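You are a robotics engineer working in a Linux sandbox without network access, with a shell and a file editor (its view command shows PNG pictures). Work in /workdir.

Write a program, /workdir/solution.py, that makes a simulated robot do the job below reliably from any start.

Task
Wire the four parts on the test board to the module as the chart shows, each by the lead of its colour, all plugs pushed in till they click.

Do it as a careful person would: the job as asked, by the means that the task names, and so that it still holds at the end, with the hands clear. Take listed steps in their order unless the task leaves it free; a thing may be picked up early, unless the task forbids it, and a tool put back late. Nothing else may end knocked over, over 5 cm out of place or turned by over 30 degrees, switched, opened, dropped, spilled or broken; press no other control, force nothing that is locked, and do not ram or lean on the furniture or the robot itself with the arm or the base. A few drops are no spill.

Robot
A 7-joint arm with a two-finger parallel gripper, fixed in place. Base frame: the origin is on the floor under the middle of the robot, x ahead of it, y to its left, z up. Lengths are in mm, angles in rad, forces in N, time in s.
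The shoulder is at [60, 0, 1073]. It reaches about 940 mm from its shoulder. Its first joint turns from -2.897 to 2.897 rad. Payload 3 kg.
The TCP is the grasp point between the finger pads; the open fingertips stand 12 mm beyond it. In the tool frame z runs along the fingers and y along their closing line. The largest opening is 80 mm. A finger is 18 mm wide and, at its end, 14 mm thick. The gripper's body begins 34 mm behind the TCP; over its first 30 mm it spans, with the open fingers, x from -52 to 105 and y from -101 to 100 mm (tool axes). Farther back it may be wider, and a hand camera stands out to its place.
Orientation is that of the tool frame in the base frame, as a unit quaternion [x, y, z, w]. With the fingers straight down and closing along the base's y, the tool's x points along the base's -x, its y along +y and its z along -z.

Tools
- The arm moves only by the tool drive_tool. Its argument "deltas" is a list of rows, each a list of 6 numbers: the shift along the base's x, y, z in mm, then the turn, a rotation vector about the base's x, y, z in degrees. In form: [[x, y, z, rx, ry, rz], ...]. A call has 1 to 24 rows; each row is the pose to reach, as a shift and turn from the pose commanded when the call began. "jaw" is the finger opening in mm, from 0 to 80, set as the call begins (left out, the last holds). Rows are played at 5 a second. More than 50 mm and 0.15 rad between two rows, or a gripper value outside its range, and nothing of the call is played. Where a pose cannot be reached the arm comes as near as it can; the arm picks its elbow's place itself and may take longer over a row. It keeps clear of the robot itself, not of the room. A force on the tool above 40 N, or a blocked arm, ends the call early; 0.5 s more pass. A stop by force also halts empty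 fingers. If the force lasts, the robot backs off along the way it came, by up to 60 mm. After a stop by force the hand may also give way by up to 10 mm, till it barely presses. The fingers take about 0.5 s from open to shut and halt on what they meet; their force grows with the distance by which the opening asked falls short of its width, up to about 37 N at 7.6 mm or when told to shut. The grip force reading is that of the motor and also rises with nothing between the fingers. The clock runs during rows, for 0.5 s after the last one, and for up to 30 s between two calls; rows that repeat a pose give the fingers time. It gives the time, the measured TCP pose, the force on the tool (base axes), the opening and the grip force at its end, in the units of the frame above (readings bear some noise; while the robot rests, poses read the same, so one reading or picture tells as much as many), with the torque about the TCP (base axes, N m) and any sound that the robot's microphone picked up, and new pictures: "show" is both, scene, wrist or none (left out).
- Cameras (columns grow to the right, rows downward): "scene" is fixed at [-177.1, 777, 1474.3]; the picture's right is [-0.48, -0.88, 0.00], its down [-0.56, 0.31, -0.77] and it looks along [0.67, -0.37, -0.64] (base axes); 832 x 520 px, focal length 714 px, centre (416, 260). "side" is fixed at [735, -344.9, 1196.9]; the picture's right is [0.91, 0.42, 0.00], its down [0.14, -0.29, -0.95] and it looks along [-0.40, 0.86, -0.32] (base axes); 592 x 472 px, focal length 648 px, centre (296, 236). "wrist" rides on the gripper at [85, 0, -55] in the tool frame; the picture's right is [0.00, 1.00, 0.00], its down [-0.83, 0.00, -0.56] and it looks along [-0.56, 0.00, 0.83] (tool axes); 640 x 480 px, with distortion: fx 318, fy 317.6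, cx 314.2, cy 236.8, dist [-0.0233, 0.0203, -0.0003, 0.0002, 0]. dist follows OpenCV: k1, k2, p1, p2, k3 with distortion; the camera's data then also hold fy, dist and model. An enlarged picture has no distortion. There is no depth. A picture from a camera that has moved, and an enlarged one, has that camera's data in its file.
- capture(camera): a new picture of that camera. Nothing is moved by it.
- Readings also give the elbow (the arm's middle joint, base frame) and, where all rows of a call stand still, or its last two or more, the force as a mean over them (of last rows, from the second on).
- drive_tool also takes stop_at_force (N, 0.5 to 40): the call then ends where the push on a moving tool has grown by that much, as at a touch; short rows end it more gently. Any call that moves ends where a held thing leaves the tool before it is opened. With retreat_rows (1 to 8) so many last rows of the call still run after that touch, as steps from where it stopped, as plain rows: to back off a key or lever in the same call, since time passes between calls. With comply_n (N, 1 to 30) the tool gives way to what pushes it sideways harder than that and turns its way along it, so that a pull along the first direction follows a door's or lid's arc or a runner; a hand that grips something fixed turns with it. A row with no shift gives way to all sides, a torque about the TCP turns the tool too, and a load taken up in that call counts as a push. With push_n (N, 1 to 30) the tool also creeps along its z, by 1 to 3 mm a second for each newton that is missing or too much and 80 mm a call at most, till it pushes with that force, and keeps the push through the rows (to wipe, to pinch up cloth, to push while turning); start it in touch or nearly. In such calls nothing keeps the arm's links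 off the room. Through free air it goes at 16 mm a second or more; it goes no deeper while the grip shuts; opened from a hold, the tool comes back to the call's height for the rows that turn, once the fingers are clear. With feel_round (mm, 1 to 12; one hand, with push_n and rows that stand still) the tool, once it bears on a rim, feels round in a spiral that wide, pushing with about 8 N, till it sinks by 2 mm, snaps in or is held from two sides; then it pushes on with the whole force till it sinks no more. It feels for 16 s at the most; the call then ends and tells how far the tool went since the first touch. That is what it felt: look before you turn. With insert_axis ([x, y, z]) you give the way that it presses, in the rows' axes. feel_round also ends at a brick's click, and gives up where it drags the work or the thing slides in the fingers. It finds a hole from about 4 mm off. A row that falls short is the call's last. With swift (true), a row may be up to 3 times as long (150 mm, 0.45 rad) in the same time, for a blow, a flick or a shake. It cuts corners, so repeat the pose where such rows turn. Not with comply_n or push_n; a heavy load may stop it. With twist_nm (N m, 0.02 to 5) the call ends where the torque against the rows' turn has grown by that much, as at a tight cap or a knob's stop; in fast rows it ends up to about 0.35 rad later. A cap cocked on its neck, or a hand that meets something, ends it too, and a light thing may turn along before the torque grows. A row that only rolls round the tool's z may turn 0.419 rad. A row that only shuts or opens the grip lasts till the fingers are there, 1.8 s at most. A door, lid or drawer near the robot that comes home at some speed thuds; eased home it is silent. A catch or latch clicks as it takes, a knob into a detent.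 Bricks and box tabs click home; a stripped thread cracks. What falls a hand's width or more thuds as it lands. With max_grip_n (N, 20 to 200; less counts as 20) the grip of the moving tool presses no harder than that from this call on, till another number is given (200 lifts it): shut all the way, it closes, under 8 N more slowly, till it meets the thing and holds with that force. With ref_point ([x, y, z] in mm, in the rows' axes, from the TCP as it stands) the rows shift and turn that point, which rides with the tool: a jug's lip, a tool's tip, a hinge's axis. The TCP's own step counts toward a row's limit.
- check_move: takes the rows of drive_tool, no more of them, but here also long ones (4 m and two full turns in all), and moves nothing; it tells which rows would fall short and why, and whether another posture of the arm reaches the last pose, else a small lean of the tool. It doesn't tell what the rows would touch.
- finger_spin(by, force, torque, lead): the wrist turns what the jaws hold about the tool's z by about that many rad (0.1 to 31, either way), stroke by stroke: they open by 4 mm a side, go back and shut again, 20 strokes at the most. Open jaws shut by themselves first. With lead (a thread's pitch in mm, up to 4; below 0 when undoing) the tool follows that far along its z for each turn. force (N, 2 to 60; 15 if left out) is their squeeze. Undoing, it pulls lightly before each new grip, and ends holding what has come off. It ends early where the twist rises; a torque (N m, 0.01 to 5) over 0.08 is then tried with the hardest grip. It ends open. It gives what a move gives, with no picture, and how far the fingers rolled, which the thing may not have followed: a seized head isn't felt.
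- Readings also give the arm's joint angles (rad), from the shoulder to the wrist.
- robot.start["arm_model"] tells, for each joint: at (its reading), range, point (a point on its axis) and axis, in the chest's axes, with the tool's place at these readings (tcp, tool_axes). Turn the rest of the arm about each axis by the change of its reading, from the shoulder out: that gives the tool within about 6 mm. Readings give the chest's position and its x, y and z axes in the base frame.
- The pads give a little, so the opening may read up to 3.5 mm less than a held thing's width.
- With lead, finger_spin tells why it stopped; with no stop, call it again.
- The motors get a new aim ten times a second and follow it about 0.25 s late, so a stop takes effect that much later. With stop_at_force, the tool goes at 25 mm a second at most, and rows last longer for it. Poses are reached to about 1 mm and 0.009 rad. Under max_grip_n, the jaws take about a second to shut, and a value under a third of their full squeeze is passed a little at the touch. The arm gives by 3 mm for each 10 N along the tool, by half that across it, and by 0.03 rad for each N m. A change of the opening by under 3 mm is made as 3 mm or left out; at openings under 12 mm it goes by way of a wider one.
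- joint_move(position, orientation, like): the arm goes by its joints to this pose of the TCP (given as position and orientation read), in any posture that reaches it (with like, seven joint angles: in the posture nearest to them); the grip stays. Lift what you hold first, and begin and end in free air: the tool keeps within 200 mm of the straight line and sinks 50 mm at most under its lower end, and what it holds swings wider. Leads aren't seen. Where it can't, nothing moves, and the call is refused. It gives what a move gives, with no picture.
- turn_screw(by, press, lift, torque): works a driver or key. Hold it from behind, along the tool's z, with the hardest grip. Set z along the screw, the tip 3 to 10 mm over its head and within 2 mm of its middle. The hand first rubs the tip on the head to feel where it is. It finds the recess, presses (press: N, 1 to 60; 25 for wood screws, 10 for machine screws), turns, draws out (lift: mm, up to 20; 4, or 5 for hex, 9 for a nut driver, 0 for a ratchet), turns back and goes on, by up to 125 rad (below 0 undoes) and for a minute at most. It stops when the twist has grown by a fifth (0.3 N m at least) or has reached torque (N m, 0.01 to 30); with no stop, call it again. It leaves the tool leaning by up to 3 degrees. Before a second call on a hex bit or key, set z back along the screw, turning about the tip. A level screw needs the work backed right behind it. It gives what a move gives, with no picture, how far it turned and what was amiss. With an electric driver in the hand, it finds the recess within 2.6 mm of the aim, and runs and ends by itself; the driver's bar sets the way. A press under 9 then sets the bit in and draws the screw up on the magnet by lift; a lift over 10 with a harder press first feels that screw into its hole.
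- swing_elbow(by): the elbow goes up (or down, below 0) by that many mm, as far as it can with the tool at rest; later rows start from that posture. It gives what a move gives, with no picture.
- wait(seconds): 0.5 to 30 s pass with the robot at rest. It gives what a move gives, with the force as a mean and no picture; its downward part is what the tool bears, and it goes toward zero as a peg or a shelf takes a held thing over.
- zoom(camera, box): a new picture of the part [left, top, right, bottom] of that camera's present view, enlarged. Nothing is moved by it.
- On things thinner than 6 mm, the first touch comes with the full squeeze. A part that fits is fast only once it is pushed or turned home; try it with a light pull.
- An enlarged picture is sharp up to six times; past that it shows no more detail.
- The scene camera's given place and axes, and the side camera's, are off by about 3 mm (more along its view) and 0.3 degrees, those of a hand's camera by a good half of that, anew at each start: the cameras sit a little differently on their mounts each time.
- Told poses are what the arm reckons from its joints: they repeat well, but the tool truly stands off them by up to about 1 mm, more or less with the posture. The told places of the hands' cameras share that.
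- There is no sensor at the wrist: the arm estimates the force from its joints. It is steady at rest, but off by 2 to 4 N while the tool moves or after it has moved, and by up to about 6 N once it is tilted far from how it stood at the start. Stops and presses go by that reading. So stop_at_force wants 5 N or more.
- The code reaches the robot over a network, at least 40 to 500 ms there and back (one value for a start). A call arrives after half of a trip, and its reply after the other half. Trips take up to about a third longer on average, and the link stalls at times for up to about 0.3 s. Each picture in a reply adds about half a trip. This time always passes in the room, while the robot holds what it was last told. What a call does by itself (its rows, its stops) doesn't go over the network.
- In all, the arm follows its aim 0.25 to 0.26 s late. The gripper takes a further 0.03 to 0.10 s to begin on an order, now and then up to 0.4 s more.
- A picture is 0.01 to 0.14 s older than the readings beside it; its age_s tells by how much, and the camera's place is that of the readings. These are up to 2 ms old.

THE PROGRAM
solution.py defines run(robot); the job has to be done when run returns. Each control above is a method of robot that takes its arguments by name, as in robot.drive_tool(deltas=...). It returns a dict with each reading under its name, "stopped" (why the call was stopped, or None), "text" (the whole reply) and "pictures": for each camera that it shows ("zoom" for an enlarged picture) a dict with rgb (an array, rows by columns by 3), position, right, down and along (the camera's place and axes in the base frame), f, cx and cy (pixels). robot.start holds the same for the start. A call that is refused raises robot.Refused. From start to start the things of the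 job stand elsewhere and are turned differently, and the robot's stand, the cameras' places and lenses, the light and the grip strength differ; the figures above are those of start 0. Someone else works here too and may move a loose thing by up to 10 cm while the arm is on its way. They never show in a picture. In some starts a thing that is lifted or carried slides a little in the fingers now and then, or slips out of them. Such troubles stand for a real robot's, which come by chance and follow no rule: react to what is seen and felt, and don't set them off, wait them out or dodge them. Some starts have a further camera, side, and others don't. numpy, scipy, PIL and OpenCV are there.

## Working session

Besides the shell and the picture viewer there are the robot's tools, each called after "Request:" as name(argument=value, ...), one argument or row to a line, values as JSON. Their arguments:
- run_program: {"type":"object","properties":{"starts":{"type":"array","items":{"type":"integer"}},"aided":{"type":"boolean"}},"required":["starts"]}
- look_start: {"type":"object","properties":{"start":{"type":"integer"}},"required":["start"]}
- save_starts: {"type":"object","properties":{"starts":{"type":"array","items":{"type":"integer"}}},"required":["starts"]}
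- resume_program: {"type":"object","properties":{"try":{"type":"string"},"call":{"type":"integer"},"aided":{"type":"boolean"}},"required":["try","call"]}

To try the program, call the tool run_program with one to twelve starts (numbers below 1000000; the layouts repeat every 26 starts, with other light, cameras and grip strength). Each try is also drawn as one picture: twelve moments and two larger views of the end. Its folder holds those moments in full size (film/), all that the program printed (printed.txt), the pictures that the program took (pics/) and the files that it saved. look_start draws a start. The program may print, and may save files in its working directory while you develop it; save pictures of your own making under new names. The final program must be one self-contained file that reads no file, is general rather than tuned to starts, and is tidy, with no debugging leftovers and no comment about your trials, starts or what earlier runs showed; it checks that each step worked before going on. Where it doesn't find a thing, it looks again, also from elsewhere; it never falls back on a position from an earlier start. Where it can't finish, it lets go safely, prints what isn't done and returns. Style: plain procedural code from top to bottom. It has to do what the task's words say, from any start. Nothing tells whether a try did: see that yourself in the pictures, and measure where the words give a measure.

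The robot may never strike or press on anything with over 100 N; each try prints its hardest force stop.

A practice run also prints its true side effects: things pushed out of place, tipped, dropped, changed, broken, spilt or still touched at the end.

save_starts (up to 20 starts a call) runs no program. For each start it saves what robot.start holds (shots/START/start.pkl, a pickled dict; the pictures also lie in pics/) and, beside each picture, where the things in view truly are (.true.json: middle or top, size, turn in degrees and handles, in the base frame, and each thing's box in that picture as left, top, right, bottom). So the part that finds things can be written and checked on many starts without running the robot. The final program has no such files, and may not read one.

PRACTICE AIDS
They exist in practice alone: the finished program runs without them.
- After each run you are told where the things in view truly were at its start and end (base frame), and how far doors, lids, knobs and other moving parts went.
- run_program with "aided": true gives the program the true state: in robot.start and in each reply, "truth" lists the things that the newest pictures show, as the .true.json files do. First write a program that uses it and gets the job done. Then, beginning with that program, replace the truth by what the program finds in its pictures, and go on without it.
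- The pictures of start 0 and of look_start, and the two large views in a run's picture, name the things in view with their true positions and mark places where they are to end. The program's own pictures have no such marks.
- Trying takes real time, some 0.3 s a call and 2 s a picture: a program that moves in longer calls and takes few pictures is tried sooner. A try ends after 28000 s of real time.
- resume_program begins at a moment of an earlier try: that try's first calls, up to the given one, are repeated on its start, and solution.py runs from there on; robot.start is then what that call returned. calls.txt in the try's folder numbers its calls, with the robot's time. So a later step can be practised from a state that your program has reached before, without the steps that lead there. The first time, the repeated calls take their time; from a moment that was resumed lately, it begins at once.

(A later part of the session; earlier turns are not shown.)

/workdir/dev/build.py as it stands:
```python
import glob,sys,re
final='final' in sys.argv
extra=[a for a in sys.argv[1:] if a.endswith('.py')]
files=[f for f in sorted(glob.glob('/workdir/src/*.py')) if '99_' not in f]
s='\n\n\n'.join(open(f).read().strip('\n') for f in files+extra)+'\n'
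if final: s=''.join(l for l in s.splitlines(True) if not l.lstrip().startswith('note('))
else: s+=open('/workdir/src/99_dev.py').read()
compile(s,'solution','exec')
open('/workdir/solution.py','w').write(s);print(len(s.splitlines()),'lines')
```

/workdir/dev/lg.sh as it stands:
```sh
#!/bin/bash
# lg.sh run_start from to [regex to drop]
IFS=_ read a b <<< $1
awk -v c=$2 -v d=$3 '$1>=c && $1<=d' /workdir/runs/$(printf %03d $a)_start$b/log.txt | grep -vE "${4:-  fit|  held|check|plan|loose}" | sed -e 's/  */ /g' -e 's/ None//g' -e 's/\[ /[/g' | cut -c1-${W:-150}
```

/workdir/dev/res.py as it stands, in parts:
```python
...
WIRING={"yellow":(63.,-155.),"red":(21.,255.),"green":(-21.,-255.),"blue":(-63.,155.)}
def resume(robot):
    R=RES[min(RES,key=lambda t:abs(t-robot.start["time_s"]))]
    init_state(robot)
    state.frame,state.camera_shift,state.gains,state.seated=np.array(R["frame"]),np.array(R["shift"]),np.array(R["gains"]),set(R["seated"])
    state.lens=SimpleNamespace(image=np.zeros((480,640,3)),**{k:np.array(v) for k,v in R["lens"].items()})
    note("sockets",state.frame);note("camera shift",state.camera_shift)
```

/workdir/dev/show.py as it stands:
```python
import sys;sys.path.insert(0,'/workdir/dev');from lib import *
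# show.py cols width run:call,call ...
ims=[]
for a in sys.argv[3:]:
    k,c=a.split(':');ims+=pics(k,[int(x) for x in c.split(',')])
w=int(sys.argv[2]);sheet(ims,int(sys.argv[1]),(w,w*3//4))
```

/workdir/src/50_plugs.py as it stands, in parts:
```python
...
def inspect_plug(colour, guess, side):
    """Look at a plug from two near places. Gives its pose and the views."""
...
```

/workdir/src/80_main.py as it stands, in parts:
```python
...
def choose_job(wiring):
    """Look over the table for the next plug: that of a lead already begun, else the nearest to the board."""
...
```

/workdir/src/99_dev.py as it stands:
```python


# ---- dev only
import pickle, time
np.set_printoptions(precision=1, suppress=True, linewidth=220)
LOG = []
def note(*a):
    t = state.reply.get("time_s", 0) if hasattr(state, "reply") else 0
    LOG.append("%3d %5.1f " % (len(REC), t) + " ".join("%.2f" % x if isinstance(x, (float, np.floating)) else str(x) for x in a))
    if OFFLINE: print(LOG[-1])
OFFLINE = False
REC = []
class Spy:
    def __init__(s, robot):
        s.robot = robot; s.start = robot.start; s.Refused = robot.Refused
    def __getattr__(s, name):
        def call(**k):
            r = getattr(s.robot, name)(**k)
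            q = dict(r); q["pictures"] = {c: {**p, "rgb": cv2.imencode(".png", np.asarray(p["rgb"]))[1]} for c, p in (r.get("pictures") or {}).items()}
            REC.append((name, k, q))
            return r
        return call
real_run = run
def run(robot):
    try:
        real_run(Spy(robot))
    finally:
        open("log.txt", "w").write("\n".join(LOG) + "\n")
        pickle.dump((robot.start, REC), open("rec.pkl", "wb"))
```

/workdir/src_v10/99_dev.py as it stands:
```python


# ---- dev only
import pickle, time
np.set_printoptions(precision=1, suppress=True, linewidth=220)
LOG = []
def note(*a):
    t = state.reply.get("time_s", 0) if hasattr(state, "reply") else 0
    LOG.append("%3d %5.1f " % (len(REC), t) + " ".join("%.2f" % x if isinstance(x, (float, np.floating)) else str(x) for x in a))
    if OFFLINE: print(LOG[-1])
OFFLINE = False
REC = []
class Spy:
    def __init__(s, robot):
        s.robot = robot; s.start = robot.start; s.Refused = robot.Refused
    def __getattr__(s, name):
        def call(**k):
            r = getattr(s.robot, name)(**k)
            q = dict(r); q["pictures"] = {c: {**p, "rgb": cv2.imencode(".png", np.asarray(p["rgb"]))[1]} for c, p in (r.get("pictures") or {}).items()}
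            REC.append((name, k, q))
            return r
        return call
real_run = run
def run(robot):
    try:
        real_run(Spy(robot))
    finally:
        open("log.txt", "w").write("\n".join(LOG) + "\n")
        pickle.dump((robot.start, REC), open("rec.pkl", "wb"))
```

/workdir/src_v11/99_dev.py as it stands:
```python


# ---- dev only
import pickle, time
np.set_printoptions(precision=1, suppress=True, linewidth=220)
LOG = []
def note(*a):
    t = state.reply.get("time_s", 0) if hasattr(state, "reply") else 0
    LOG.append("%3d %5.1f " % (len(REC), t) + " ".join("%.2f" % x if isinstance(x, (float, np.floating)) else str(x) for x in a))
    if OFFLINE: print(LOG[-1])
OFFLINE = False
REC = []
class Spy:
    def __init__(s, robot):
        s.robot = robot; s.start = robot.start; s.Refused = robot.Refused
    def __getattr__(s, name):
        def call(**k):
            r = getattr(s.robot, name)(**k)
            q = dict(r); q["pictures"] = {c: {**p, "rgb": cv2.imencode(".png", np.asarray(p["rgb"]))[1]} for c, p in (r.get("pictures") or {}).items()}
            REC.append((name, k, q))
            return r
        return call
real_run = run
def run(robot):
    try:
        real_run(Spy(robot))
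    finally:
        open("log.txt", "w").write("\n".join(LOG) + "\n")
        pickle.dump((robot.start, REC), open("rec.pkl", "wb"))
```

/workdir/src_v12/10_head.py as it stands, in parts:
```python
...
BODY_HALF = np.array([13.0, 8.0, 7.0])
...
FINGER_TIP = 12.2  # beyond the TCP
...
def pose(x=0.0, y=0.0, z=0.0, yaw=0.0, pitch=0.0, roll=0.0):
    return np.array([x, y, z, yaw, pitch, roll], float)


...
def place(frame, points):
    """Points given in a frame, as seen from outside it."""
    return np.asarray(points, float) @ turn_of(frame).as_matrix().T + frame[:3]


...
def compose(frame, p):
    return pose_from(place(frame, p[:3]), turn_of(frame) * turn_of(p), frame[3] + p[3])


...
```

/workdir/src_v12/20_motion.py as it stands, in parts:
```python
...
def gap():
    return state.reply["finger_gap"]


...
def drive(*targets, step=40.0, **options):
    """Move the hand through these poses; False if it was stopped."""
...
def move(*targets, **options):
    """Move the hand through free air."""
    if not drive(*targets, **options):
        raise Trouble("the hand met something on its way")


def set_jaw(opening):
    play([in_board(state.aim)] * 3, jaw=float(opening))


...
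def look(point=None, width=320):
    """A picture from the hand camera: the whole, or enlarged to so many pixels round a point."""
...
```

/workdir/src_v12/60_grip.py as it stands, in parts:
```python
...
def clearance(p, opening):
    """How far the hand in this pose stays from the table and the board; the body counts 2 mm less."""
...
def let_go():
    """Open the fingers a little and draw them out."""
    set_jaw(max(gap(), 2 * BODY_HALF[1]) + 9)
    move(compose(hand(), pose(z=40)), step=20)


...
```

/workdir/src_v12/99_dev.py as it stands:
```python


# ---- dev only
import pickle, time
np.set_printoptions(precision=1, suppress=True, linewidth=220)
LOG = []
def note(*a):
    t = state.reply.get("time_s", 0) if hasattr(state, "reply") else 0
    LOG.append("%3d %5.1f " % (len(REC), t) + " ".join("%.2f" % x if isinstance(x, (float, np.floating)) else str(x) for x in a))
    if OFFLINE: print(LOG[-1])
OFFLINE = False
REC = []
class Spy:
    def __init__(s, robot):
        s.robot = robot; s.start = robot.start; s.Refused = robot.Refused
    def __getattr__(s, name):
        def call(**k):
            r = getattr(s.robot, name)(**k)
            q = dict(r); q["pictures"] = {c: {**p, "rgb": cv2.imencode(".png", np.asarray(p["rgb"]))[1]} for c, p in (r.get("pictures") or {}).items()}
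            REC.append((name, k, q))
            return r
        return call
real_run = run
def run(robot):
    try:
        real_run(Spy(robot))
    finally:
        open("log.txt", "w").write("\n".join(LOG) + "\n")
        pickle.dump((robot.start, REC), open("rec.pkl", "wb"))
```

```bash
cd /workdir && cp -r src src_v13 && grep -n "" runs/021_start22/log.txt | grep -E "^[0-9]+:(15[0-6]) " | grep -v -E "  fit|check|plan|loose" | cut -c1-160; python3 dev/mkres.py 21_22:104:255,-21,-255 21_22:151:255,-21,-255 11_9:35:-21 11_5:76:-21,-255,21; cat > dev/e12.py <<'EOF'
def rolling_path(plug, side, lean=19.0, opening=20.0, press=2.5, a=5, along=-3, top=55):
    foot = compose(pose(*plug[:2], 0, plug[3]), pose(along))
    edge = compose(foot, pose(y=side * BODY_HALF[2]))
    path = []
    for angle in np.linspace(0, top, 6):
        touch = place(compose(edge, pose(roll=-side * angle)), [0, -side * a, 16]) - [0, 0, press]
        path.append(compose(pose(*touch, foot[3], 0, side * lean), pose(0, -side * opening / 2, FINGER_TIP)))
    return path

def run(robot):
    resume(robot)
    job = choose_job({"red": WIRING["red"]})
    plug, views = inspect_plug(job.colour, job.plug, 1)
    note("EV plug", plug)
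    path = rolling_path(plug, SIDE)
    move(compose(path[0], pose(z=28)), jaw=20.0)
    drive(path[0] + pose(z=5.5), step=4, stop_at_force=9)
    look(plug[:3], 200)
    for p in path:
        drive(p)
        look(plug[:3], 200)
    set_jaw(0)
    look(plug[:3], 200)
    let_go()
SIDE = 1
EOF
python3 dev/build.py dev/res.py dev/e12.py
```

```text
214:150 254.0    play 4 {} -> [-100.   102.7  105.3  -60.     0.1   -0.1] F [-1.4  1.1  0.7] gap 25.30 None None 
215:151 256.7    play 10 {'jaw': 80.0} -> [-120.3    0.6  299.9    0.    19.7   -0. ] F [-2.4  1.7 -1. ] gap 79.90 None None 
219:153 259.6    play 7 {'jaw': 60.0} -> [-89.2  21.5 107.1 -37.3  -0.1  -0. ] F [-1.5  1.6 -0.1] gap 60.10 None None 
220:155 261.4    play 4 {'jaw': 60.0} -> [-102.6  100.6   66.7  -37.2   -0.1   -0. ] F [-1.1  0.8  0.6] gap 60.10 None None 
223:156 261.4 plug red [-100.3   96.8   10.6  -35.7   13.4   89.9] for 21.00
1354 lines
```

Request:
resume_program(
  try="021_start22",
  call=104,
)

```text
start 22: the program ran to its end; ended at 199 s after 25 calls; force stops 0; side effects: none; picture: runs/022_start22/film.png
truly, at the start (base frame, mm): red lead middle [374.0, 609.0, 743.0]; red plug middle [463.0, 546.0, 747.0], turned -139.0 degrees; red plug middle [426.0, 512.0, 747.0], turned -139.0 degrees; blue lead middle [537.0, 263.0, 743.0]; blue plug middle [465.0, 344.0, 747.0], turned 54.0 degrees; blue plug middle [436.0, 304.0, 747.0], turned 54.0 degrees; yellow lead middle [341.0, 467.0, 743.0]; yellow plug middle [415.0, 387.0, 747.0], turned -150.0 degrees; yellow plug middle [372.0, 363.0, 747.0], turned -150.0 degrees; green lead middle [613.0, 351.0, 743.0]; green plug middle [533.0, 429.0, 747.0], turned 67.0 degrees; green plug middle [513.0,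 382.0, 747.0], turned 67.0 degrees
truly, at the end (base frame, mm): red lead middle [253.0, 621.0, 766.0]; red plug middle [220.0, 510.0, 749.0], turned 133.0 degrees; red plug middle [361.0, 723.0, 782.0], turned 134.0 degrees; blue lead middle [537.0, 263.0, 743.0]; blue plug middle [465.0, 344.0, 747.0], turned 54.0 degrees; blue plug middle [436.0, 304.0, 747.0], turned 54.0 degrees; yellow lead middle [341.0, 467.0, 743.0]; yellow plug middle [415.0, 387.0, 747.0], turned -150.0 degrees; yellow plug middle [372.0, 363.0, 747.0], turned -150.0 degrees; green lead middle [602.0, 392.0, 768.0]; green plug middle [722.0, 362.0, 782.0], turned -46.0 degrees; green plug middle [557.0, 528.0, 782.0], turned -45.0 degrees
```

```bash
cd /workdir && dev/lg.sh 22_22 0 30; python3 dev/show.py 4 380 22_22:4,6,10,12,14,16,18,20,22,24,2
```

```text
 0 173.1 sockets [550.7 550.7 740.4 45.1 0. 0. ]
 0 173.1 camera shift [-2.5 -1.1 2.6]
 1 174.2 play 2 {'jaw': 80.0} -> [-119.8 -0.1 299.4 0. 20.3 -0.2] F [-2.3 0.9 -1.1] gap 79.70 
 3 178.4 play 15 {'jaw': 60.0} -> [-221.8 147.5 106.8 -97.7 0.4 0.2] F [-0.7 0. -0.7] gap 59.60 
 5 180.3 play 4 {'jaw': 60.0} -> [-268.5 212.6 67.4 -97.6 0.4 0.2] F [-1.1 1.1 0.1] gap 59.60 
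 6 180.3 EV plug [-268.3 205.9 9.2 -94.7 7.6 -88.7]
 7 182.5 play 4 {'jaw': 20.0} -> [-288.3 210.3 48. -94.7 0.1 18.9] F [-0.1 1.3 1.1] gap 19.70 
 8 184.6 play 7 {'stop_at_force': 9} -> [-279.3 210.1 27.4 -94.7 0.1 18.9] F [-0.7 1.7 2.2] gap 19.70 
 10 186.1 play 2 {} -> [-279.4 210.4 23.4 -94.7 0.1 19.1] F [-1.6 3.1 7. ] gap 19.90 
 12 187.6 play 2 {} -> [-276.3 210.1 24.2 -94.7 0.1 19.1] F [-1.4 3.1 6.4] gap 19.90 
 14 189.0 play 2 {} -> [-272.4 209.8 24.3 -94.7 0.2 19.1] F [-0.3 3.5 6.8] gap 20.20 
 16 190.6 play 2 {} -> [-270.1 208.3 21.2 -94.7 0.1 19. ] F [-0.8 1.8 0.5] gap 19.70 
 18 192.1 play 2 {} -> [-266.2 209.2 21. -94.7 0.1 19. ] F [-1.1 2.1 1.1] gap 19.70 
 20 193.6 play 2 {} -> [-264.2 208.8 18.9 -94.7 0.1 19. ] F [-1.3 2.3 1.7] gap 19.70 
 22 195.5 play 3 {'jaw': 0.0} -> [-264.2 208.8 18.8 -94.7 -0.4 19.1] F [-1.1 0.6 1.9] gap 13.40 
 24 197.4 play 3 {'jaw': 25.0} -> [-263.6 208.8 20. -94.8 -0.3 19.1] F [2.2 0.8 3.7] gap 24.80 
 25 198.9 play 4 {} -> [-277. 209.9 57.3 -94.7 -0.4 19.1] F [-0.8 2.5 1. ] gap 25.30 
```

View /workdir/view/m.png

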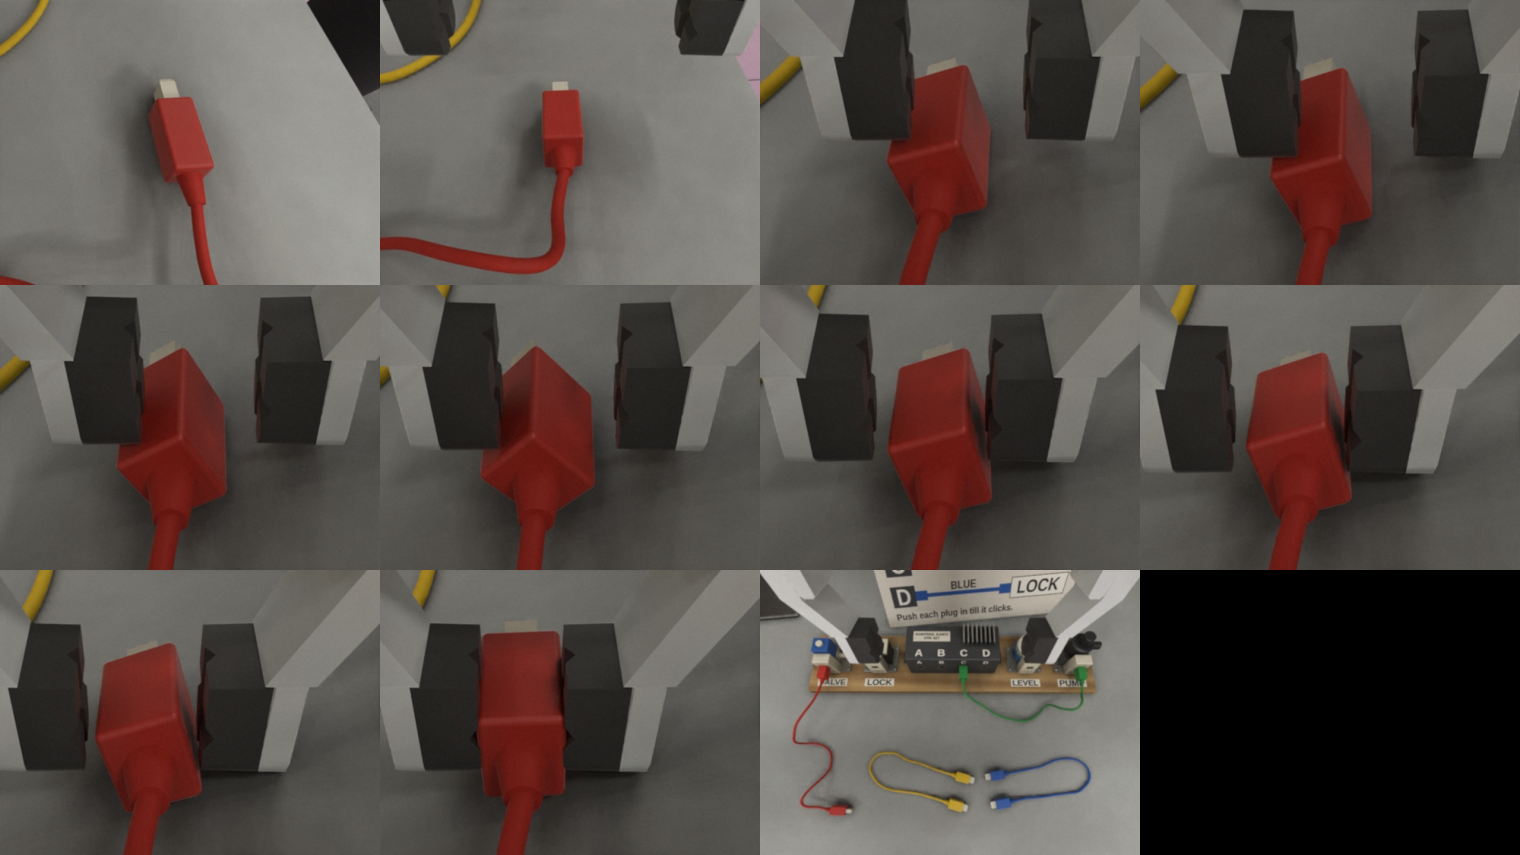

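```bash
cd /workdir && cat > dev/e12.py <<'EOF'
def rolling_path(plug, side, lean=19.0, opening=20.0, press=2.5, a=5, along=-3, top=55):
    foot = compose(pose(*plug[:2], 0, plug[3]), pose(along))
    edge = compose(foot, pose(y=side * BODY_HALF[2]))
    path = []
    for angle, press in ((0, -3.0), *((angle, press) for angle in range(0, top + 1, 5))):
        touch = place(compose(edge, pose(roll=-side * angle)), [0, -side * a, 16]) - [0, 0, press]
        path.append(compose(pose(*touch, foot[3], 0, side * lean), pose(0, -side * opening / 2, FINGER_TIP)))
    return path

def run(robot):
    resume(robot)
    job = choose_job(WIRING)
    plug = job.plug
    for side, k in TRIALS:
        plug, views = inspect_plug(job.colour, plug, 1)
        if abs(plug[5]) < 55:
            note("EV flat", plug)
            break
        path = rolling_path(plug, side, **k)
        move(compose(path[0], pose(z=28)), jaw=k.get("opening", 20.0))
        drive(path[0], step=4, stop_at_force=9)
        ok = drive(*path[1:], step=3, stop_at_force=18)
        look(plug[:3], 200)
        set_jaw(0)
        note("EV", plug, side, k, ok, "gap", gap(), "clear", min(clearance(p, 20) for p in path))
        look(plug[:3], 200)
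        let_go()
TRIALS = [(1, dict(a=7)), (-1, dict(a=7)), (1, dict(a=9)), (-1, dict(a=9)), (1, dict(a=7, press=4)), (-1, dict(a=7, press=4)), (-1, dict(a=5))]
EOF
python3 dev/build.py dev/res.py dev/e12.py
```

```text
1357 lines
```

Request:
resume_program(
  try="021_start22",
  call=104,
)

```text
start 22: the program ran to its end; ended at 299 s after 86 calls; force stops 0; side effects: none; picture: runs/023_start22/film.png
truly, at the start (base frame, mm): red lead middle [374.0, 609.0, 743.0]; red plug middle [463.0, 546.0, 747.0], turned -139.0 degrees; red plug middle [426.0, 512.0, 747.0], turned -139.0 degrees; blue lead middle [537.0, 263.0, 743.0]; blue plug middle [465.0, 344.0, 747.0], turned 54.0 degrees; blue plug middle [436.0, 304.0, 747.0], turned 54.0 degrees; yellow lead middle [341.0, 467.0, 743.0]; yellow plug middle [415.0, 387.0, 747.0], turned -150.0 degrees; yellow plug middle [372.0, 363.0, 747.0], turned -150.0 degrees; green lead middle [613.0, 351.0, 743.0]; green plug middle [533.0, 429.0, 747.0], turned 67.0 degrees; green plug middle [513.0, 382.0, 747.0], turned 67.0 degrees
truly, at the end (base frame, mm): red lead middle [244.0, 616.0, 767.0]; red plug middle [207.0, 502.0, 750.0], turned 139.0 degrees; red plug middle [361.0, 723.0, 782.0], turned 134.0 degrees; blue lead middle [537.0, 263.0, 743.0]; blue plug middle [465.0, 344.0, 747.0], turned 54.0 degrees; blue plug middle [436.0, 304.0, 747.0], turned 54.0 degrees; yellow lead middle [341.0, 467.0, 743.0]; yellow plug middle [415.0, 387.0, 747.0], turned -150.0 degrees; yellow plug middle [372.0, 363.0, 747.0], turned -150.0 degrees; green lead middle [602.0, 392.0, 768.0]; green plug middle [722.0, 362.0, 782.0], turned -46.0 degrees; green plug middle [557.0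, 528.0, 782.0], turned -45.0 degrees
```

Request:
resume_program(
  try="021_start22",
  call=151,
)

```text
start 22: the program ran to its end; ended at 385 s after 86 calls; force stops 0; side effects: none; picture: runs/024_start22/film.png
truly, at the start (base frame, mm): red lead middle [374.0, 609.0, 743.0]; red plug middle [463.0, 546.0, 747.0], turned -139.0 degrees; red plug middle [426.0, 512.0, 747.0], turned -139.0 degrees; blue lead middle [537.0, 263.0, 743.0]; blue plug middle [465.0, 344.0, 747.0], turned 54.0 degrees; blue plug middle [436.0, 304.0, 747.0], turned 54.0 degrees; yellow lead middle [341.0, 467.0, 743.0]; yellow plug middle [415.0, 387.0, 747.0], turned -150.0 degrees; yellow plug middle [372.0, 363.0, 747.0], turned -150.0 degrees; green lead middle [613.0, 351.0, 743.0]; green plug middle [533.0, 429.0, 747.0], turned 67.0 degrees; green plug middle [513.0, 382.0, 747.0], turned 67.0 degrees
truly, at the end (base frame, mm): red lead middle [324.0, 598.0, 774.0]; red plug middle [416.0, 548.0, 752.0], turned -145.0 degrees; red plug middle [362.0, 723.0, 782.0], turned 136.0 degrees; blue lead middle [537.0, 263.0, 743.0]; blue plug middle [465.0, 344.0, 747.0], turned 54.0 degrees; blue plug middle [436.0, 304.0, 747.0], turned 54.0 degrees; yellow lead middle [341.0, 467.0, 743.0]; yellow plug middle [415.0, 387.0, 747.0], turned -150.0 degrees; yellow plug middle [372.0, 363.0, 747.0], turned -150.0 degrees; green lead middle [602.0, 392.0, 768.0]; green plug middle [722.0, 362.0, 782.0], turned -46.0 degrees; green plug middle [557.0, 528.0, 782.0], turned -45.0 degrees; wiring chart middle [758.0, 687.0, 873.0], turned -38.0 degrees
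```

```bash
cd /workdir && grep -h EV runs/023_start22/log.txt runs/024_start22/log.txt | sed 's/  */ /g'
```

```text
 11 190.6 EV [-268.2 205.9 9.1 -94.7 7.4 -88.5] 1 {'a': 7} True gap 13.40 clear 1.53
 23 208.2 EV [-261.1 206.1 8.8 -90. 4.4 -88.9] -1 {'a': 7} True gap 16.40 clear 1.53
 35 226.1 EV [-266.5 205.7 9.6 -87.3 8.7 -90. ] 1 {'a': 9} True gap 13.30 clear 2.62
 47 244.1 EV [-260.2 205.9 10.4 -83.6 11.5 -89.6] -1 {'a': 9} True gap 13.40 clear 2.62
 59 261.2 EV [-267.6 204.9 9.2 -89.9 8.6 -88.8] 1 {'a': 7, 'press': 4} True gap 15.40 clear 0.03
 71 278.9 EV [-268.2 208.6 7.6 -94. -0.6 -88.9] -1 {'a': 7, 'press': 4} True gap 15.40 clear 0.03
 83 296.0 EV [-272. 209.7 9.6 -89.2 6.6 -89.4] -1 {'a': 5} True gap 15.50 clear -0.11
 11 272.7 EV [-100.4 97. 10.2 -36.1 12.7 -89.7] 1 {'a': 7} True gap 13.60 clear 1.53
 23 290.2 EV [-96.9 102.1 10.2 -29.1 14.6 -89. ] -1 {'a': 7} True gap 15.50 clear 1.53
 35 308.1 EV [-97. 98.4 12.3 -24.2 19.3 83.3] 1 {'a': 9} True gap 13.40 clear 2.62
 47 326.0 EV [-95.1 104.9 11.9 -15.9 19.4 -89.5] -1 {'a': 9} True gap 0.00 clear 2.62
 59 344.8 EV [-95.1 101.5 11.6 -18.8 18.6 88.9] 1 {'a': 7, 'press': 4} True gap 19.90 clear 0.03
 71 362.6 EV [-93.5 104. 14.1 -19.1 25.4 70.6] -1 {'a': 7, 'press': 4} True gap 0.00 clear 0.03
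 83 381.1 EV [-97.8 99.4 12.9 -15.4 20.3 85.3] -1 {'a': 5} True gap 15.30 clear -0.11
```

```bash
cd /workdir && python3 dev/show.py 7 220 23_22:9,21,33,45,57,69,81,11,23,35,47,59,71,83 24_22:9,21,33,45,57,69,81,11,23,35,47,59,71,83; dev/lg.sh 24_22 0 24
```

```text
 0 256.7 sockets [550.7 550.7 740.4 45.1 0. 0. ]
 0 256.7 camera shift [-2.5 -1.1 2.6]
 1 257.8 play 2 {'jaw': 80.0} -> [-119.1 -0.1 300.1 -0. 20.2 0. ] F [-2.8 0.1 -0.3] gap 79.90 
 3 261.0 play 8 {'jaw': 60.0} -> [-22.6 108.2 106.9 -37.1 0.4 0.1] F [-1.1 1.6 1.2] gap 60.10 
 5 262.8 play 4 {'jaw': 60.0} -> [-101.5 99.5 67. -37.6 0. -0.1] F [-1.8 0.3 0.1] gap 60.10 
 7 265.0 play 4 {'jaw': 20.0} -> [-116. 80.2 53.4 -36.1 -0. 19.2] F [-1.5 2.5 0.6] gap 20.00 
 8 267.3 play 8 {'stop_at_force': 9} -> [-110.3 88. 27.1 -36.1 0.1 19.1] F [-1.7 2.4 1.4] gap 20.00 
 9 270.9 play 14 {'stop_at_force': 18} -> [-101.6 100.9 20.8 -36.1 0.1 19.1] F [-2. 2.4 0.6] gap 20.00 
 11 272.7 play 3 {'jaw': 0.0} -> [-100.7 100.8 21.1 -36.1 0.1 19.1] F [-2.4 2. 0.8] gap 13.60 
 11 272.7 EV [-100.4 97. 10.2 -36.1 12.7 -89.7] 1 {'a': 7} True gap 13.60 clear 1.53
 13 274.4 play 3 {'jaw': 25.0} -> [-100.7 100.8 21.2 -36.1 0. 19.1] F [-2.4 2. 0.9] gap 24.60 
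 14 275.9 play 4 {} -> [-108.2 90.3 58.2 -36.1 0. 19.1] F [-1.4 1.4 0.7] gap 24.60 
 15 277.9 play 6 {'jaw': 60.0} -> [-23.9 108.9 110.7 -36. 0. -0.3] F [-1.9 1.9 -0.1] gap 59.60 
 17 279.9 play 5 {'jaw': 60.0} -> [-102.9 99. 70. -36. 0. -0.2] F [-1.3 0.1 1.1] gap 59.60 
 19 282.3 play 4 {'jaw': 20.0} -> [-89.1 122.8 54.8 -29. -0.1 -18.8] F [-0.4 0.6 -0.9] gap 19.60 
 20 284.8 play 9 {'stop_at_force': 9} -> [-92.5 115.6 27.2 -29. -0.1 -18.8] F [-0.9 1.2 -1.3] gap 19.60 
 21 288.3 play 14 {'stop_at_force': 18} -> [-100.4 100.2 23.3 -29. -0.1 -19.1] F [-1.8 -1.8 5.3] gap 20.40 
 23 290.2 play 3 {'jaw': 0.0} -> [-100.2 100.4 23.8 -29. 0. -19.1] F [-0.8 -1.3 6.4] gap 15.50 
 23 290.2 EV [-96.9 102.1 10.2 -29.1 14.6 -89. ] -1 {'a': 7} True gap 15.50 clear 1.53
```

View /workdir/view/m.png

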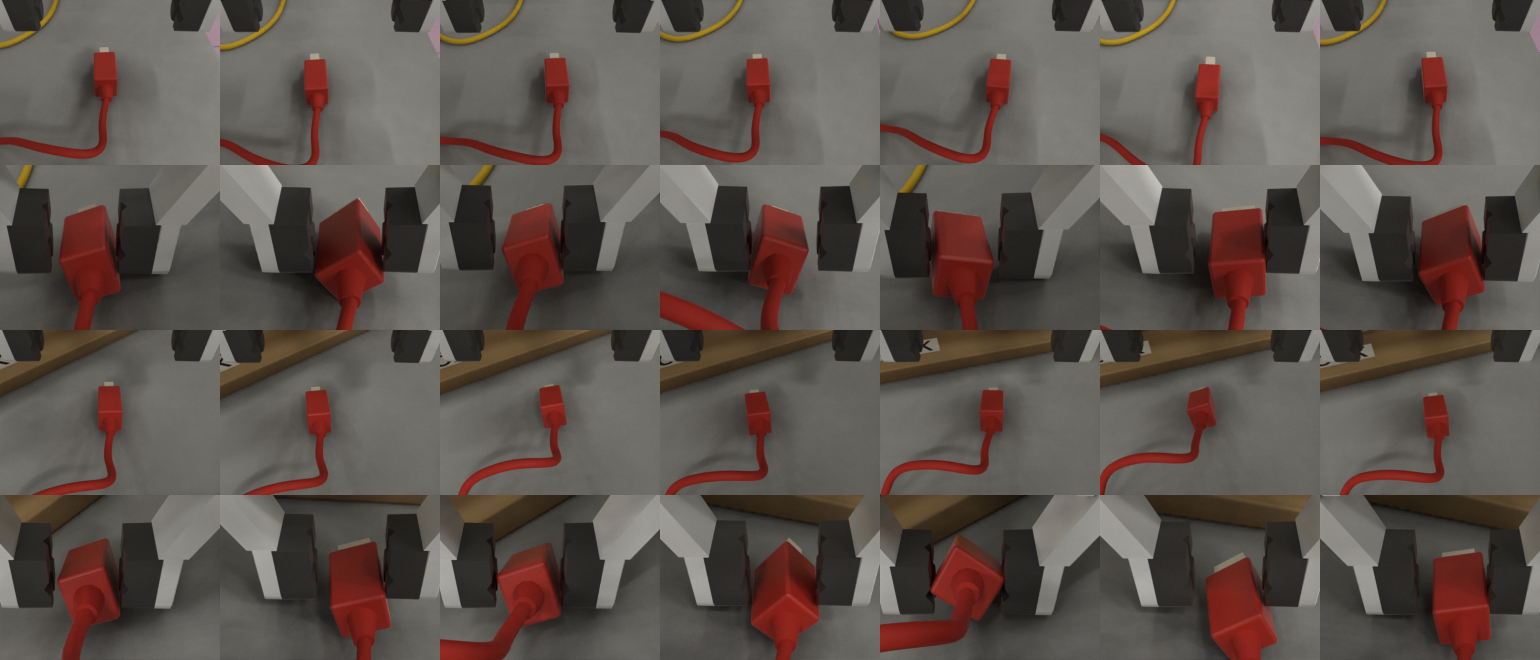

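```bash
cd /workdir && grep -E "^ ?(3[0-9]|4[0-2]) " runs/011_start9/log.txt | grep -vE "  fit|check|plan|loose" | cut -c1-140 | head -12; grep -E "^ ?(7[3-9]|8[0-2]) " runs/011_start5/log.txt | grep -vE "  fit|check|plan|loose" | cut -c1-140 | head -12; grep -E " plug .* for " runs/011_start5/log.txt runs/011_start9/log.txt | cut -c1-120
```

```text
 30  43.7    play 4 {} -> [ -20.2 -254.    55.1    0.6   -0.2   -8.1] F [-12.9  -1.3   5.4] gap 15.40 None None 
 30  43.7 pushed: short 4.24 push 11.45 off [-0.8  0.  -0.   0.4 -0.1] clicked False
 31  45.0    play 4 {} -> [ -15.9 -254.1   54.6    0.6   -0.2   -8.1] F [-12.2   0.7   2.8] gap 15.10 None snap 
 31  45.0 pushed: short -0.08 push 10.75 off [-0.8 -0.5 -0.   0.4 -0.1] clicked True
 32  46.0    play 2 {} -> [ -15.9 -254.    54.6    0.5   -0.1   -8. ] F [-1.8 -0.5 -0.1] gap 15.10 None None 
 33  47.4    play 3 {'jaw': 25.0} -> [ -15.9 -254.    54.6    0.5   -0.1   -8. ] F [-1.5 -0.5 -0.4] gap 25.20 None None 
 34  48.8    play 4 {} -> [ -15.9 -248.5   94.1    0.5   -0.1   -8. ] F [-0.8 -1.  -0.6] gap 25.20 None None 
 35  51.6    play 11 {'jaw': 80.0} -> [-120.1   -0.1  300.3   -0.1   19.9   -0.1] F [ 0.5 -2.2  0.6] gap 80.10 None None 
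 37  55.8    play 14 {'jaw': 60.0} -> [-195.8   57.8  106.8   90.2   -0.1    0. ] F [ 0.3 -1.1  0. ] gap 59.90 None None 
 39  57.4    play 4 {'jaw': 60.0} -> [-141.3   -1.    66.9   90.1   -0.1    0.1] F [-0.2 -0.6 -0.7] gap 59.90 None None 
 40  57.4 plug green [-141.5    1.     7.9   89.8   -0.1  -89.9] for -21.00
 41  57.4 grip [-141.5   -3.4   15.8   89.8  -10.1    0.1] 20.00 [  3.   -0.   -8.5   0.   10.  -90. ]
 73 121.1    play 2 {} -> [-15.9 254.1  55.   -0.3  -0.4   6.9] F [-0.6 -0.7 -0.5] gap 15.10 None None 
 74 123.1    play 3 {'jaw': 25.0} -> [-15.8 254.   55.1  -0.3  -0.4   6.9] F [-0.2 -0.8 -0.4] gap 25.20 None None 
 75 124.7    play 4 {} -> [-16.7 249.2  94.9  -0.2  -0.5   6.9] F [2.2 0.9 0.5] gap 25.20 None None 
 76 127.8    play 11 {'jaw': 80.0} -> [-120.4    0.2  299.9    0.3   20.     0.2] F [-0.6 -3.7  0.1] gap 79.90 None None 
 78 131.9    play 13 {'jaw': 60.0} -> [-85.4 -32.6 106.5 -82.6  -0.1   0. ] F [0.7 0.3 0.3] gap 60.10 None None 
 80 134.0    play 4 {'jaw': 60.0} -> [-147.6   18.4   67.1  -82.6   -0.1    0. ] F [-1.6  0.5  2. ] gap 60.10 None None 
 81 134.0 plug red [-148.3   15.1    9.3  -81.3    8.7  -88.9] for 21.00
 82 134.0 grip [-149.    18.2   17.8  -81.5   -1.3    1.1] 20.00 [  3.   -0.   -8.5   0.   10.  -90. ]
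runs/011_start5/log.txt: 20  32.4 plug green [-74.8 -72.6   7.2  84.3   0.4  -0.2] for -255.00
runs/011_start5/log.txt: 40  65.5 plug green [-146.3  -72.9    6.9   98.9    0.3    0. ] for -21.00
runs/011_start5/log.txt: 61 101.0 plug red [-81.4  15.1   7.  -89.6   0.1   1.1] for 255.00
runs/011_start5/log.txt: 81 134.0 plug red [-148.3   15.1    9.3  -81.3    8.7  -88.9] for 21.00
runs/011_start5/log.txt: 96 159.0 plug red [-101.4   97.1   11.1  -31.    17.9   89.8] for 21.00
runs/011_start5/log.txt:111 186.6 plug red [-149.5   91.1   11.6  -59.7   18.5  -89.9] for 21.00
runs/011_start5/log.txt:126 212.1 plug red [-100.9   95.6   11.6  -33.7   18.5   89.5] for 21.00
runs/011_start5/log.txt:142 242.4 plug yellow [-198.1   58.7    6.4  -84.    -0.2    0.1] for 63.00
runs/011_start5/log.txt:190 313.8 plug yellow [-249.1   49.1    6.6 -114.5    0.8    0.4] for -155.00
runs/011_start5/log.txt:211 350.4 plug blue [-224.6  -83.9    6.9   79.8    0.9   -0.1] for -63.00
runs/011_start5/log.txt:231 383.7 plug blue [-276.8  -67.8    7.4  127.8    0.5    0.2] for 155.00
runs/011_start5/log.txt:253 423.6 plug red [-106.1   83.5    8.1  217.9    0.4  -89.6] for 21.00
runs/011_start5/log.txt:271 463.4 plug red [-183.6   95.8    9.1  -86.1   -2.9  -84.6] for 21.00
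runs/011_start5/log.txt:287 493.0 plug red [-181.7  100.     8.6  -88.9   -3.6  -86.7] for 21.00
runs/011_start5/log.txt:303 524.7 plug red [-231.1   98.4    9.2 -101.9    2.1  -79. ] for 21.00
runs/011_start5/log.txt:320 561.1 plug red [-260.7  105.4    9.6 -100.7    2.9  -79.3] for 21.00
runs/011_start5/log.txt:336 591.8 plug red [-196.4  100.7    9.5 -100.4    2.   -76.7] for 21.00
runs/011_start5/log.txt:353 622.1 plug red [-195.9  100.2    9.2 -100.3    1.4  -75.6] for 21.00
runs/011_start5/log.txt:384 677.9 plug red [-151.5   84.    11.9  -82.3    8.   -71.4] for 21.00
runs/011_start5/log.txt:408 718.7 plug red [-151.    86.6   13.3  -79.     8.2  -69.8] for 21.00
runs/011_start5/log.txt:424 748.8 plug red [-193.3  101.2    9.6  -99.9    0.9  -72.7] for 21.00
runs/011_start9/log.txt: 20  28.1 plug green [-75.2   9.5   6.7  94.    0.2  -0.2] for -255.00
runs/011_start9/log.txt: 40  57.4 plug green [-141.5    1.     7.9   89.8   -0.1  -89.9] for -21.00
runs/011_start9/log.txt: 55  79.8 plug green [-102.1  -95.9   11.6   36.8   18.6   88.6] for -21.00
runs/011_start9/log.txt: 70 103.6 plug green [-148.6  -92.2   11.9   69.8   17.6  -89.6] for -21.00
runs/011_start9/log.txt: 85 126.2 plug green [-102.2  -96.4   11.8   41.8   18.9   89.8] for -21.00
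runs/011_start9/log.txt:100 150.6 plug red [-96.3  80.3   6.2 -77.1  -0.5   0.4] for 255.00
runs/011_start9/log.txt:120 180.2 plug red [-154.1   71.7    7.4  -95.5   -1.1  -88.5] for 21.00
runs/011_start9/log.txt:136 204.9 plug red [-95.  101.8   7.2 -60.7  -0.3  -0.3] for 21.00
runs/011_start9/log.txt:156 232.2 plug yellow [-178.6    4.3    6.9  -76.3    0.2    0.7] for 63.00
runs/011_start9/log.txt:176 260.0 plug yellow [-227.1   -9.7    5.6  -88.9    0.7    0.8] for -155.00
runs/011_start9/log.txt:196 289.0 plug blue [-203.7  -98.6    6.8  128.3   -0.1    0.7] for -63.00
runs/011_start9/log.txt:217 320.8 plug blue [-243.3 -129.3    6.3  127.8   -0.8    1.6] for 155.00
runs/011_start9/log.txt:238 352.0 plug green [-162.   -62.8    9.9   86.    10.9  -89.8] for -21.00
runs/011_start9/log.txt:253 377.1 plug green [-190.9 -114.9   11.    97.5   16.7   89.6] for -21.00
runs/011_start9/log.txt:268 402.3 plug green [-232.7 -125.8    8.7  121.7    9.3  -88.9] for -21.00
runs/011_start9/log.txt:283 425.9 plug green [-193.9 -101.    10.5   95.8   13.6   89. ] for -21.00
runs/011_start9/log.txt:298 452.2 plug green [-233.4 -126.1    9.1  121.4    8.6  -89. ] for -21.00
runs/011_start9/log.txt:313 476.9 plug green [-292.1 -126.     9.4  108.5    6.2   89.4] for -21.00
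runs/011_start9/log.txt:328 501.8 plug green [-181.3  -97.6   14.7  100.2   37.     0.3] for -21.00
```

```bash
cd /workdir && python3 dev/mkres.py 21_22:104:255,-21,-255 21_22:151:255,-21,-255 11_9:35:-255 11_9:50:-255 11_5:76:-21,-255,255; python3 - <<'EOF'
import re
s=open('/workdir/dev/e12.py').read()
s=s.replace("along=-3, top=55):","along=-3, top=55, d=5):").replace("range(0, top + 1, 5)","range(0, top + 1, d)")
s=s.replace("""    return path
""","""        path[-1][2] -= min(clearance(path[-1], opening) + 0.5, 0)
    return path
""",1)
s=s.replace("step=3, stop_at_force=18","step=5, stop_at_force=18")
s=re.sub(r"TRIALS = .*","P = dict(a=6.5, press=4)\nQ = dict(a=6.5, press=4, d=11)\nTRIALS = [(1, P), (-1, P), (1, Q), (-1, Q)]",s)
open('/workdir/dev/e12.py','w').write(s)
EOF
python3 dev/build.py dev/res.py dev/e12.py
```

```text
1360 lines
```

Request:
resume_program(
  try="021_start22",
  call=104,
)

```text
start 22: the program ran to its end; ended at 245 s after 50 calls; force stops 0; side effects: none; picture: runs/025_start22/film.png
truly, at the start (base frame, mm): red lead middle [374.0, 609.0, 743.0]; red plug middle [463.0, 546.0, 747.0], turned -139.0 degrees; red plug middle [426.0, 512.0, 747.0], turned -139.0 degrees; blue lead middle [537.0, 263.0, 743.0]; blue plug middle [465.0, 344.0, 747.0], turned 54.0 degrees; blue plug middle [436.0, 304.0, 747.0], turned 54.0 degrees; yellow lead middle [341.0, 467.0, 743.0]; yellow plug middle [415.0, 387.0, 747.0], turned -150.0 degrees; yellow plug middle [372.0, 363.0, 747.0], turned -150.0 degrees; green lead middle [613.0, 351.0, 743.0]; green plug middle [533.0, 429.0, 747.0], turned 67.0 degrees; green plug middle [513.0, 382.0, 747.0], turned 67.0 degrees
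truly, at the end (base frame, mm): red lead middle [249.0, 621.0, 764.0]; red plug middle [205.0, 507.0, 748.0], turned 105.0 degrees; red plug middle [361.0, 723.0, 782.0], turned 134.0 degrees; blue lead middle [537.0, 263.0, 743.0]; blue plug middle [465.0, 344.0, 747.0], turned 54.0 degrees; blue plug middle [436.0, 304.0, 747.0], turned 54.0 degrees; yellow lead middle [341.0, 467.0, 743.0]; yellow plug middle [415.0, 387.0, 747.0], turned -150.0 degrees; yellow plug middle [372.0, 363.0, 747.0], turned -150.0 degrees; green lead middle [602.0, 392.0, 768.0]; green plug middle [722.0, 362.0, 782.0], turned -46.0 degrees; green plug middle [557.0, 528.0, 782.0], turned -45.0 degrees
```

Request:
resume_program(
  try="021_start22",
  call=151,
)

```text
start 22: the program ran to its end; ended at 327 s after 50 calls; force stops 0; side effects: none; picture: runs/026_start22/film.png
truly, at the start (base frame, mm): red lead middle [374.0, 609.0, 743.0]; red plug middle [463.0, 546.0, 747.0], turned -139.0 degrees; red plug middle [426.0, 512.0, 747.0], turned -139.0 degrees; blue lead middle [537.0, 263.0, 743.0]; blue plug middle [465.0, 344.0, 747.0], turned 54.0 degrees; blue plug middle [436.0, 304.0, 747.0], turned 54.0 degrees; yellow lead middle [341.0, 467.0, 743.0]; yellow plug middle [415.0, 387.0, 747.0], turned -150.0 degrees; yellow plug middle [372.0, 363.0, 747.0], turned -150.0 degrees; green lead middle [613.0, 351.0, 743.0]; green plug middle [533.0, 429.0, 747.0], turned 67.0 degrees; green plug middle [513.0, 382.0, 747.0], turned 67.0 degrees
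truly, at the end (base frame, mm): red lead middle [319.0, 604.0, 775.0]; red plug middle [413.0, 540.0, 755.0], turned -121.0 degrees; red plug middle [361.0, 723.0, 782.0], turned 135.0 degrees; blue lead middle [537.0, 263.0, 743.0]; blue plug middle [465.0, 344.0, 747.0], turned 54.0 degrees; blue plug middle [436.0, 304.0, 747.0], turned 54.0 degrees; yellow lead middle [341.0, 467.0, 743.0]; yellow plug middle [415.0, 387.0, 747.0], turned -150.0 degrees; yellow plug middle [372.0, 363.0, 747.0], turned -150.0 degrees; green lead middle [602.0, 392.0, 768.0]; green plug middle [722.0, 362.0, 782.0], turned -46.0 degrees; green plug middle [557.0, 528.0, 782.0], turned -45.0 degrees; wiring chart middle [758.0, 687.0, 873.0], turned -38.0 degrees
```

Request:
resume_program(
  try="011_start9",
  call=35,
)

```text
start 9: the program ran to its end; ended at 112 s after 50 calls; force stops 0; side effects: none; picture: runs/027_start9/film.png
truly, at the start (base frame, mm): red lead middle [252.0, 575.0, 743.0]; red plug middle [355.0, 539.0, 747.0], turned -122.0 degrees; red plug middle [328.0, 497.0, 747.0], turned -122.0 degrees; blue lead middle [507.0, 301.0, 743.0]; blue plug middle [405.0, 337.0, 747.0], turned 83.0 degrees; blue plug middle [399.0, 288.0, 747.0], turned 83.0 degrees; yellow lead middle [247.0, 461.0, 743.0]; yellow plug middle [351.0, 427.0, 747.0], turned -121.0 degrees; yellow plug middle [325.0, 384.0, 747.0], turned -121.0 degrees; green lead middle [483.0, 416.0, 743.0]; green plug middle [420.0, 505.0, 747.0], turned 49.0 degrees; green plug middle [387.0, 467.0, 747.0], turned 49.0 degrees
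truly, at the end (base frame, mm): red lead middle [252.0, 575.0, 743.0]; red plug middle [355.0, 539.0, 747.0], turned -122.0 degrees; red plug middle [328.0, 497.0, 747.0], turned -122.0 degrees; blue lead middle [507.0, 301.0, 743.0]; blue plug middle [405.0, 337.0, 747.0], turned 83.0 degrees; blue plug middle [399.0, 288.0, 747.0], turned 83.0 degrees; yellow lead middle [247.0, 461.0, 743.0]; yellow plug middle [351.0, 426.0, 747.0], turned -122.0 degrees; yellow plug middle [325.0, 384.0, 747.0], turned -121.0 degrees; green lead middle [534.0, 367.0, 751.0]; green plug middle [652.0, 362.0, 782.0], turned -44.0 degrees; green plug middle [382.0, 454.0, 748.0], turned 128.0 degrees; wiring chart middle [708.0, 715.0, 873.0], turned -42.0 degrees
```

Request:
resume_program(
  try="011_start5",
  call=76,
)

```text
start 5: the program ran to its end; ended at 172 s after 30 calls; force stops 0; side effects: none; picture: runs/028_start5/film.png
truly, at the start (base frame, mm): red lead middle [355.0, 525.0, 743.0]; red plug middle [448.0, 469.0, 747.0], turned -135.0 degrees; red plug middle [413.0, 433.0, 747.0], turned -135.0 degrees; blue lead middle [458.0, 197.0, 743.0]; blue plug middle [417.0, 297.0, 747.0], turned 35.0 degrees; blue plug middle [376.0, 269.0, 747.0], turned 35.0 degrees; yellow lead middle [236.0, 464.0, 743.0]; yellow plug middle [335.0, 417.0, 747.0], turned -129.0 degrees; yellow plug middle [303.0, 378.0, 747.0], turned -129.0 degrees; green lead middle [563.0, 314.0, 743.0]; green plug middle [515.0, 412.0, 747.0], turned 40.0 degrees; green plug middle [476.0, 380.0, 747.0], turned 40.0 degrees
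truly, at the end (base frame, mm): red lead middle [308.0, 568.0, 755.0]; red plug middle [326.0, 687.0, 782.0], turned -45.0 degrees; red plug middle [396.0, 415.0, 750.0], turned 52.0 degrees; blue lead middle [458.0, 197.0, 743.0]; blue plug middle [417.0, 297.0, 747.0], turned 35.0 degrees; blue plug middle [376.0, 269.0, 747.0], turned 35.0 degrees; yellow lead middle [236.0, 464.0, 743.0]; yellow plug middle [335.0, 417.0, 747.0], turned -129.0 degrees; yellow plug middle [303.0, 378.0, 747.0], turned -129.0 degrees; green lead middle [555.0, 346.0, 769.0]; green plug middle [687.0, 327.0, 782.0], turned -46.0 degrees; green plug middle [522.0, 491.0, 781.0], turned 137.0 degrees; wiring chart middle [694.0, 714.0, 873.0], turned -48.0 degrees
```

```bash
cd /workdir && grep EV runs/02[5-8]_start*/log.txt | sed -e 's/  */ /g' -e 's/runs.//' -e 's/.log.txt//'
```

```text
025_start22: 11 190.9 EV [-268.2 205.9 9.1 -94.6 7.5 -88.6] 1 {'a': 6.5, 'press': 4} True gap 15.30 clear -0.38
025_start22: 23 208.5 EV [-267.1 209.5 7.8 -99. 0.2 -89.2] -1 {'a': 6.5, 'press': 4} True gap 15.50 clear -0.38
025_start22: 35 225.1 EV [-272.4 212.1 7.9 -97.8 -0.4 -89. ] 1 {'a': 6.5, 'press': 4, 'd': 11} True gap 15.50 clear -0.38
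025_start22: 47 241.9 EV [-270.5 212.5 8. -101.6 0.5 -89.2] -1 {'a': 6.5, 'press': 4, 'd': 11} True gap 15.40 clear -0.38
026_start22: 11 272.8 EV [-100.3 97. 10.1 -35.8 12.3 -89.4] 1 {'a': 6.5, 'press': 4} True gap 15.50 clear -0.38
026_start22: 23 290.0 EV [-105.6 95.4 8.1 -33.8 6.5 -89.1] -1 {'a': 6.5, 'press': 4} True gap 15.30 clear -0.38
026_start22: 35 306.1 EV [-109.6 89.5 10.9 -26.4 14.5 -89.5] 1 {'a': 6.5, 'press': 4, 'd': 11} True gap 15.50 clear -0.38
026_start22: 47 322.5 EV [-105.3 89.6 15. -34.2 28.8 59.8] -1 {'a': 6.5, 'press': 4, 'd': 11} False gap 0.00 clear -0.38
027_start9: 11 67.3 EV [-141.3 1. 7.8 90. -0.8 -89.9] 1 {'a': 6.5, 'press': 4} True gap 15.40 clear -0.38
027_start9: 23 80.2 EV [-137.6 1.2 8.3 84.2 5. -89.4] -1 {'a': 6.5, 'press': 4} False gap 0.00 clear -0.38
027_start9: 35 94.2 EV [-137.9 0.8 9.1 83.7 5.6 89.8] 1 {'a': 6.5, 'press': 4, 'd': 11} True gap 15.40 clear -0.38
027_start9: 47 108.9 EV [-134. 1.7 8.9 80.2 5.8 -89.8] -1 {'a': 6.5, 'press': 4, 'd': 11} True gap 15.40 clear -0.38
028_start5: 11 145.7 EV [-148.2 15.3 9.4 -81.3 9.1 -89.2] 1 {'a': 6.5, 'press': 4} True gap 15.10 clear -0.38
028_start5: 23 164.0 EV [-151.1 14.3 9.5 -84.6 8.1 -89.3] -1 {'a': 6.5, 'press': 4} True gap 15.10 clear -0.38
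028_start5: 30 171.8 EV flat [-156.8 13.9 9.2 -83.2 -0.4 -29.4]
```

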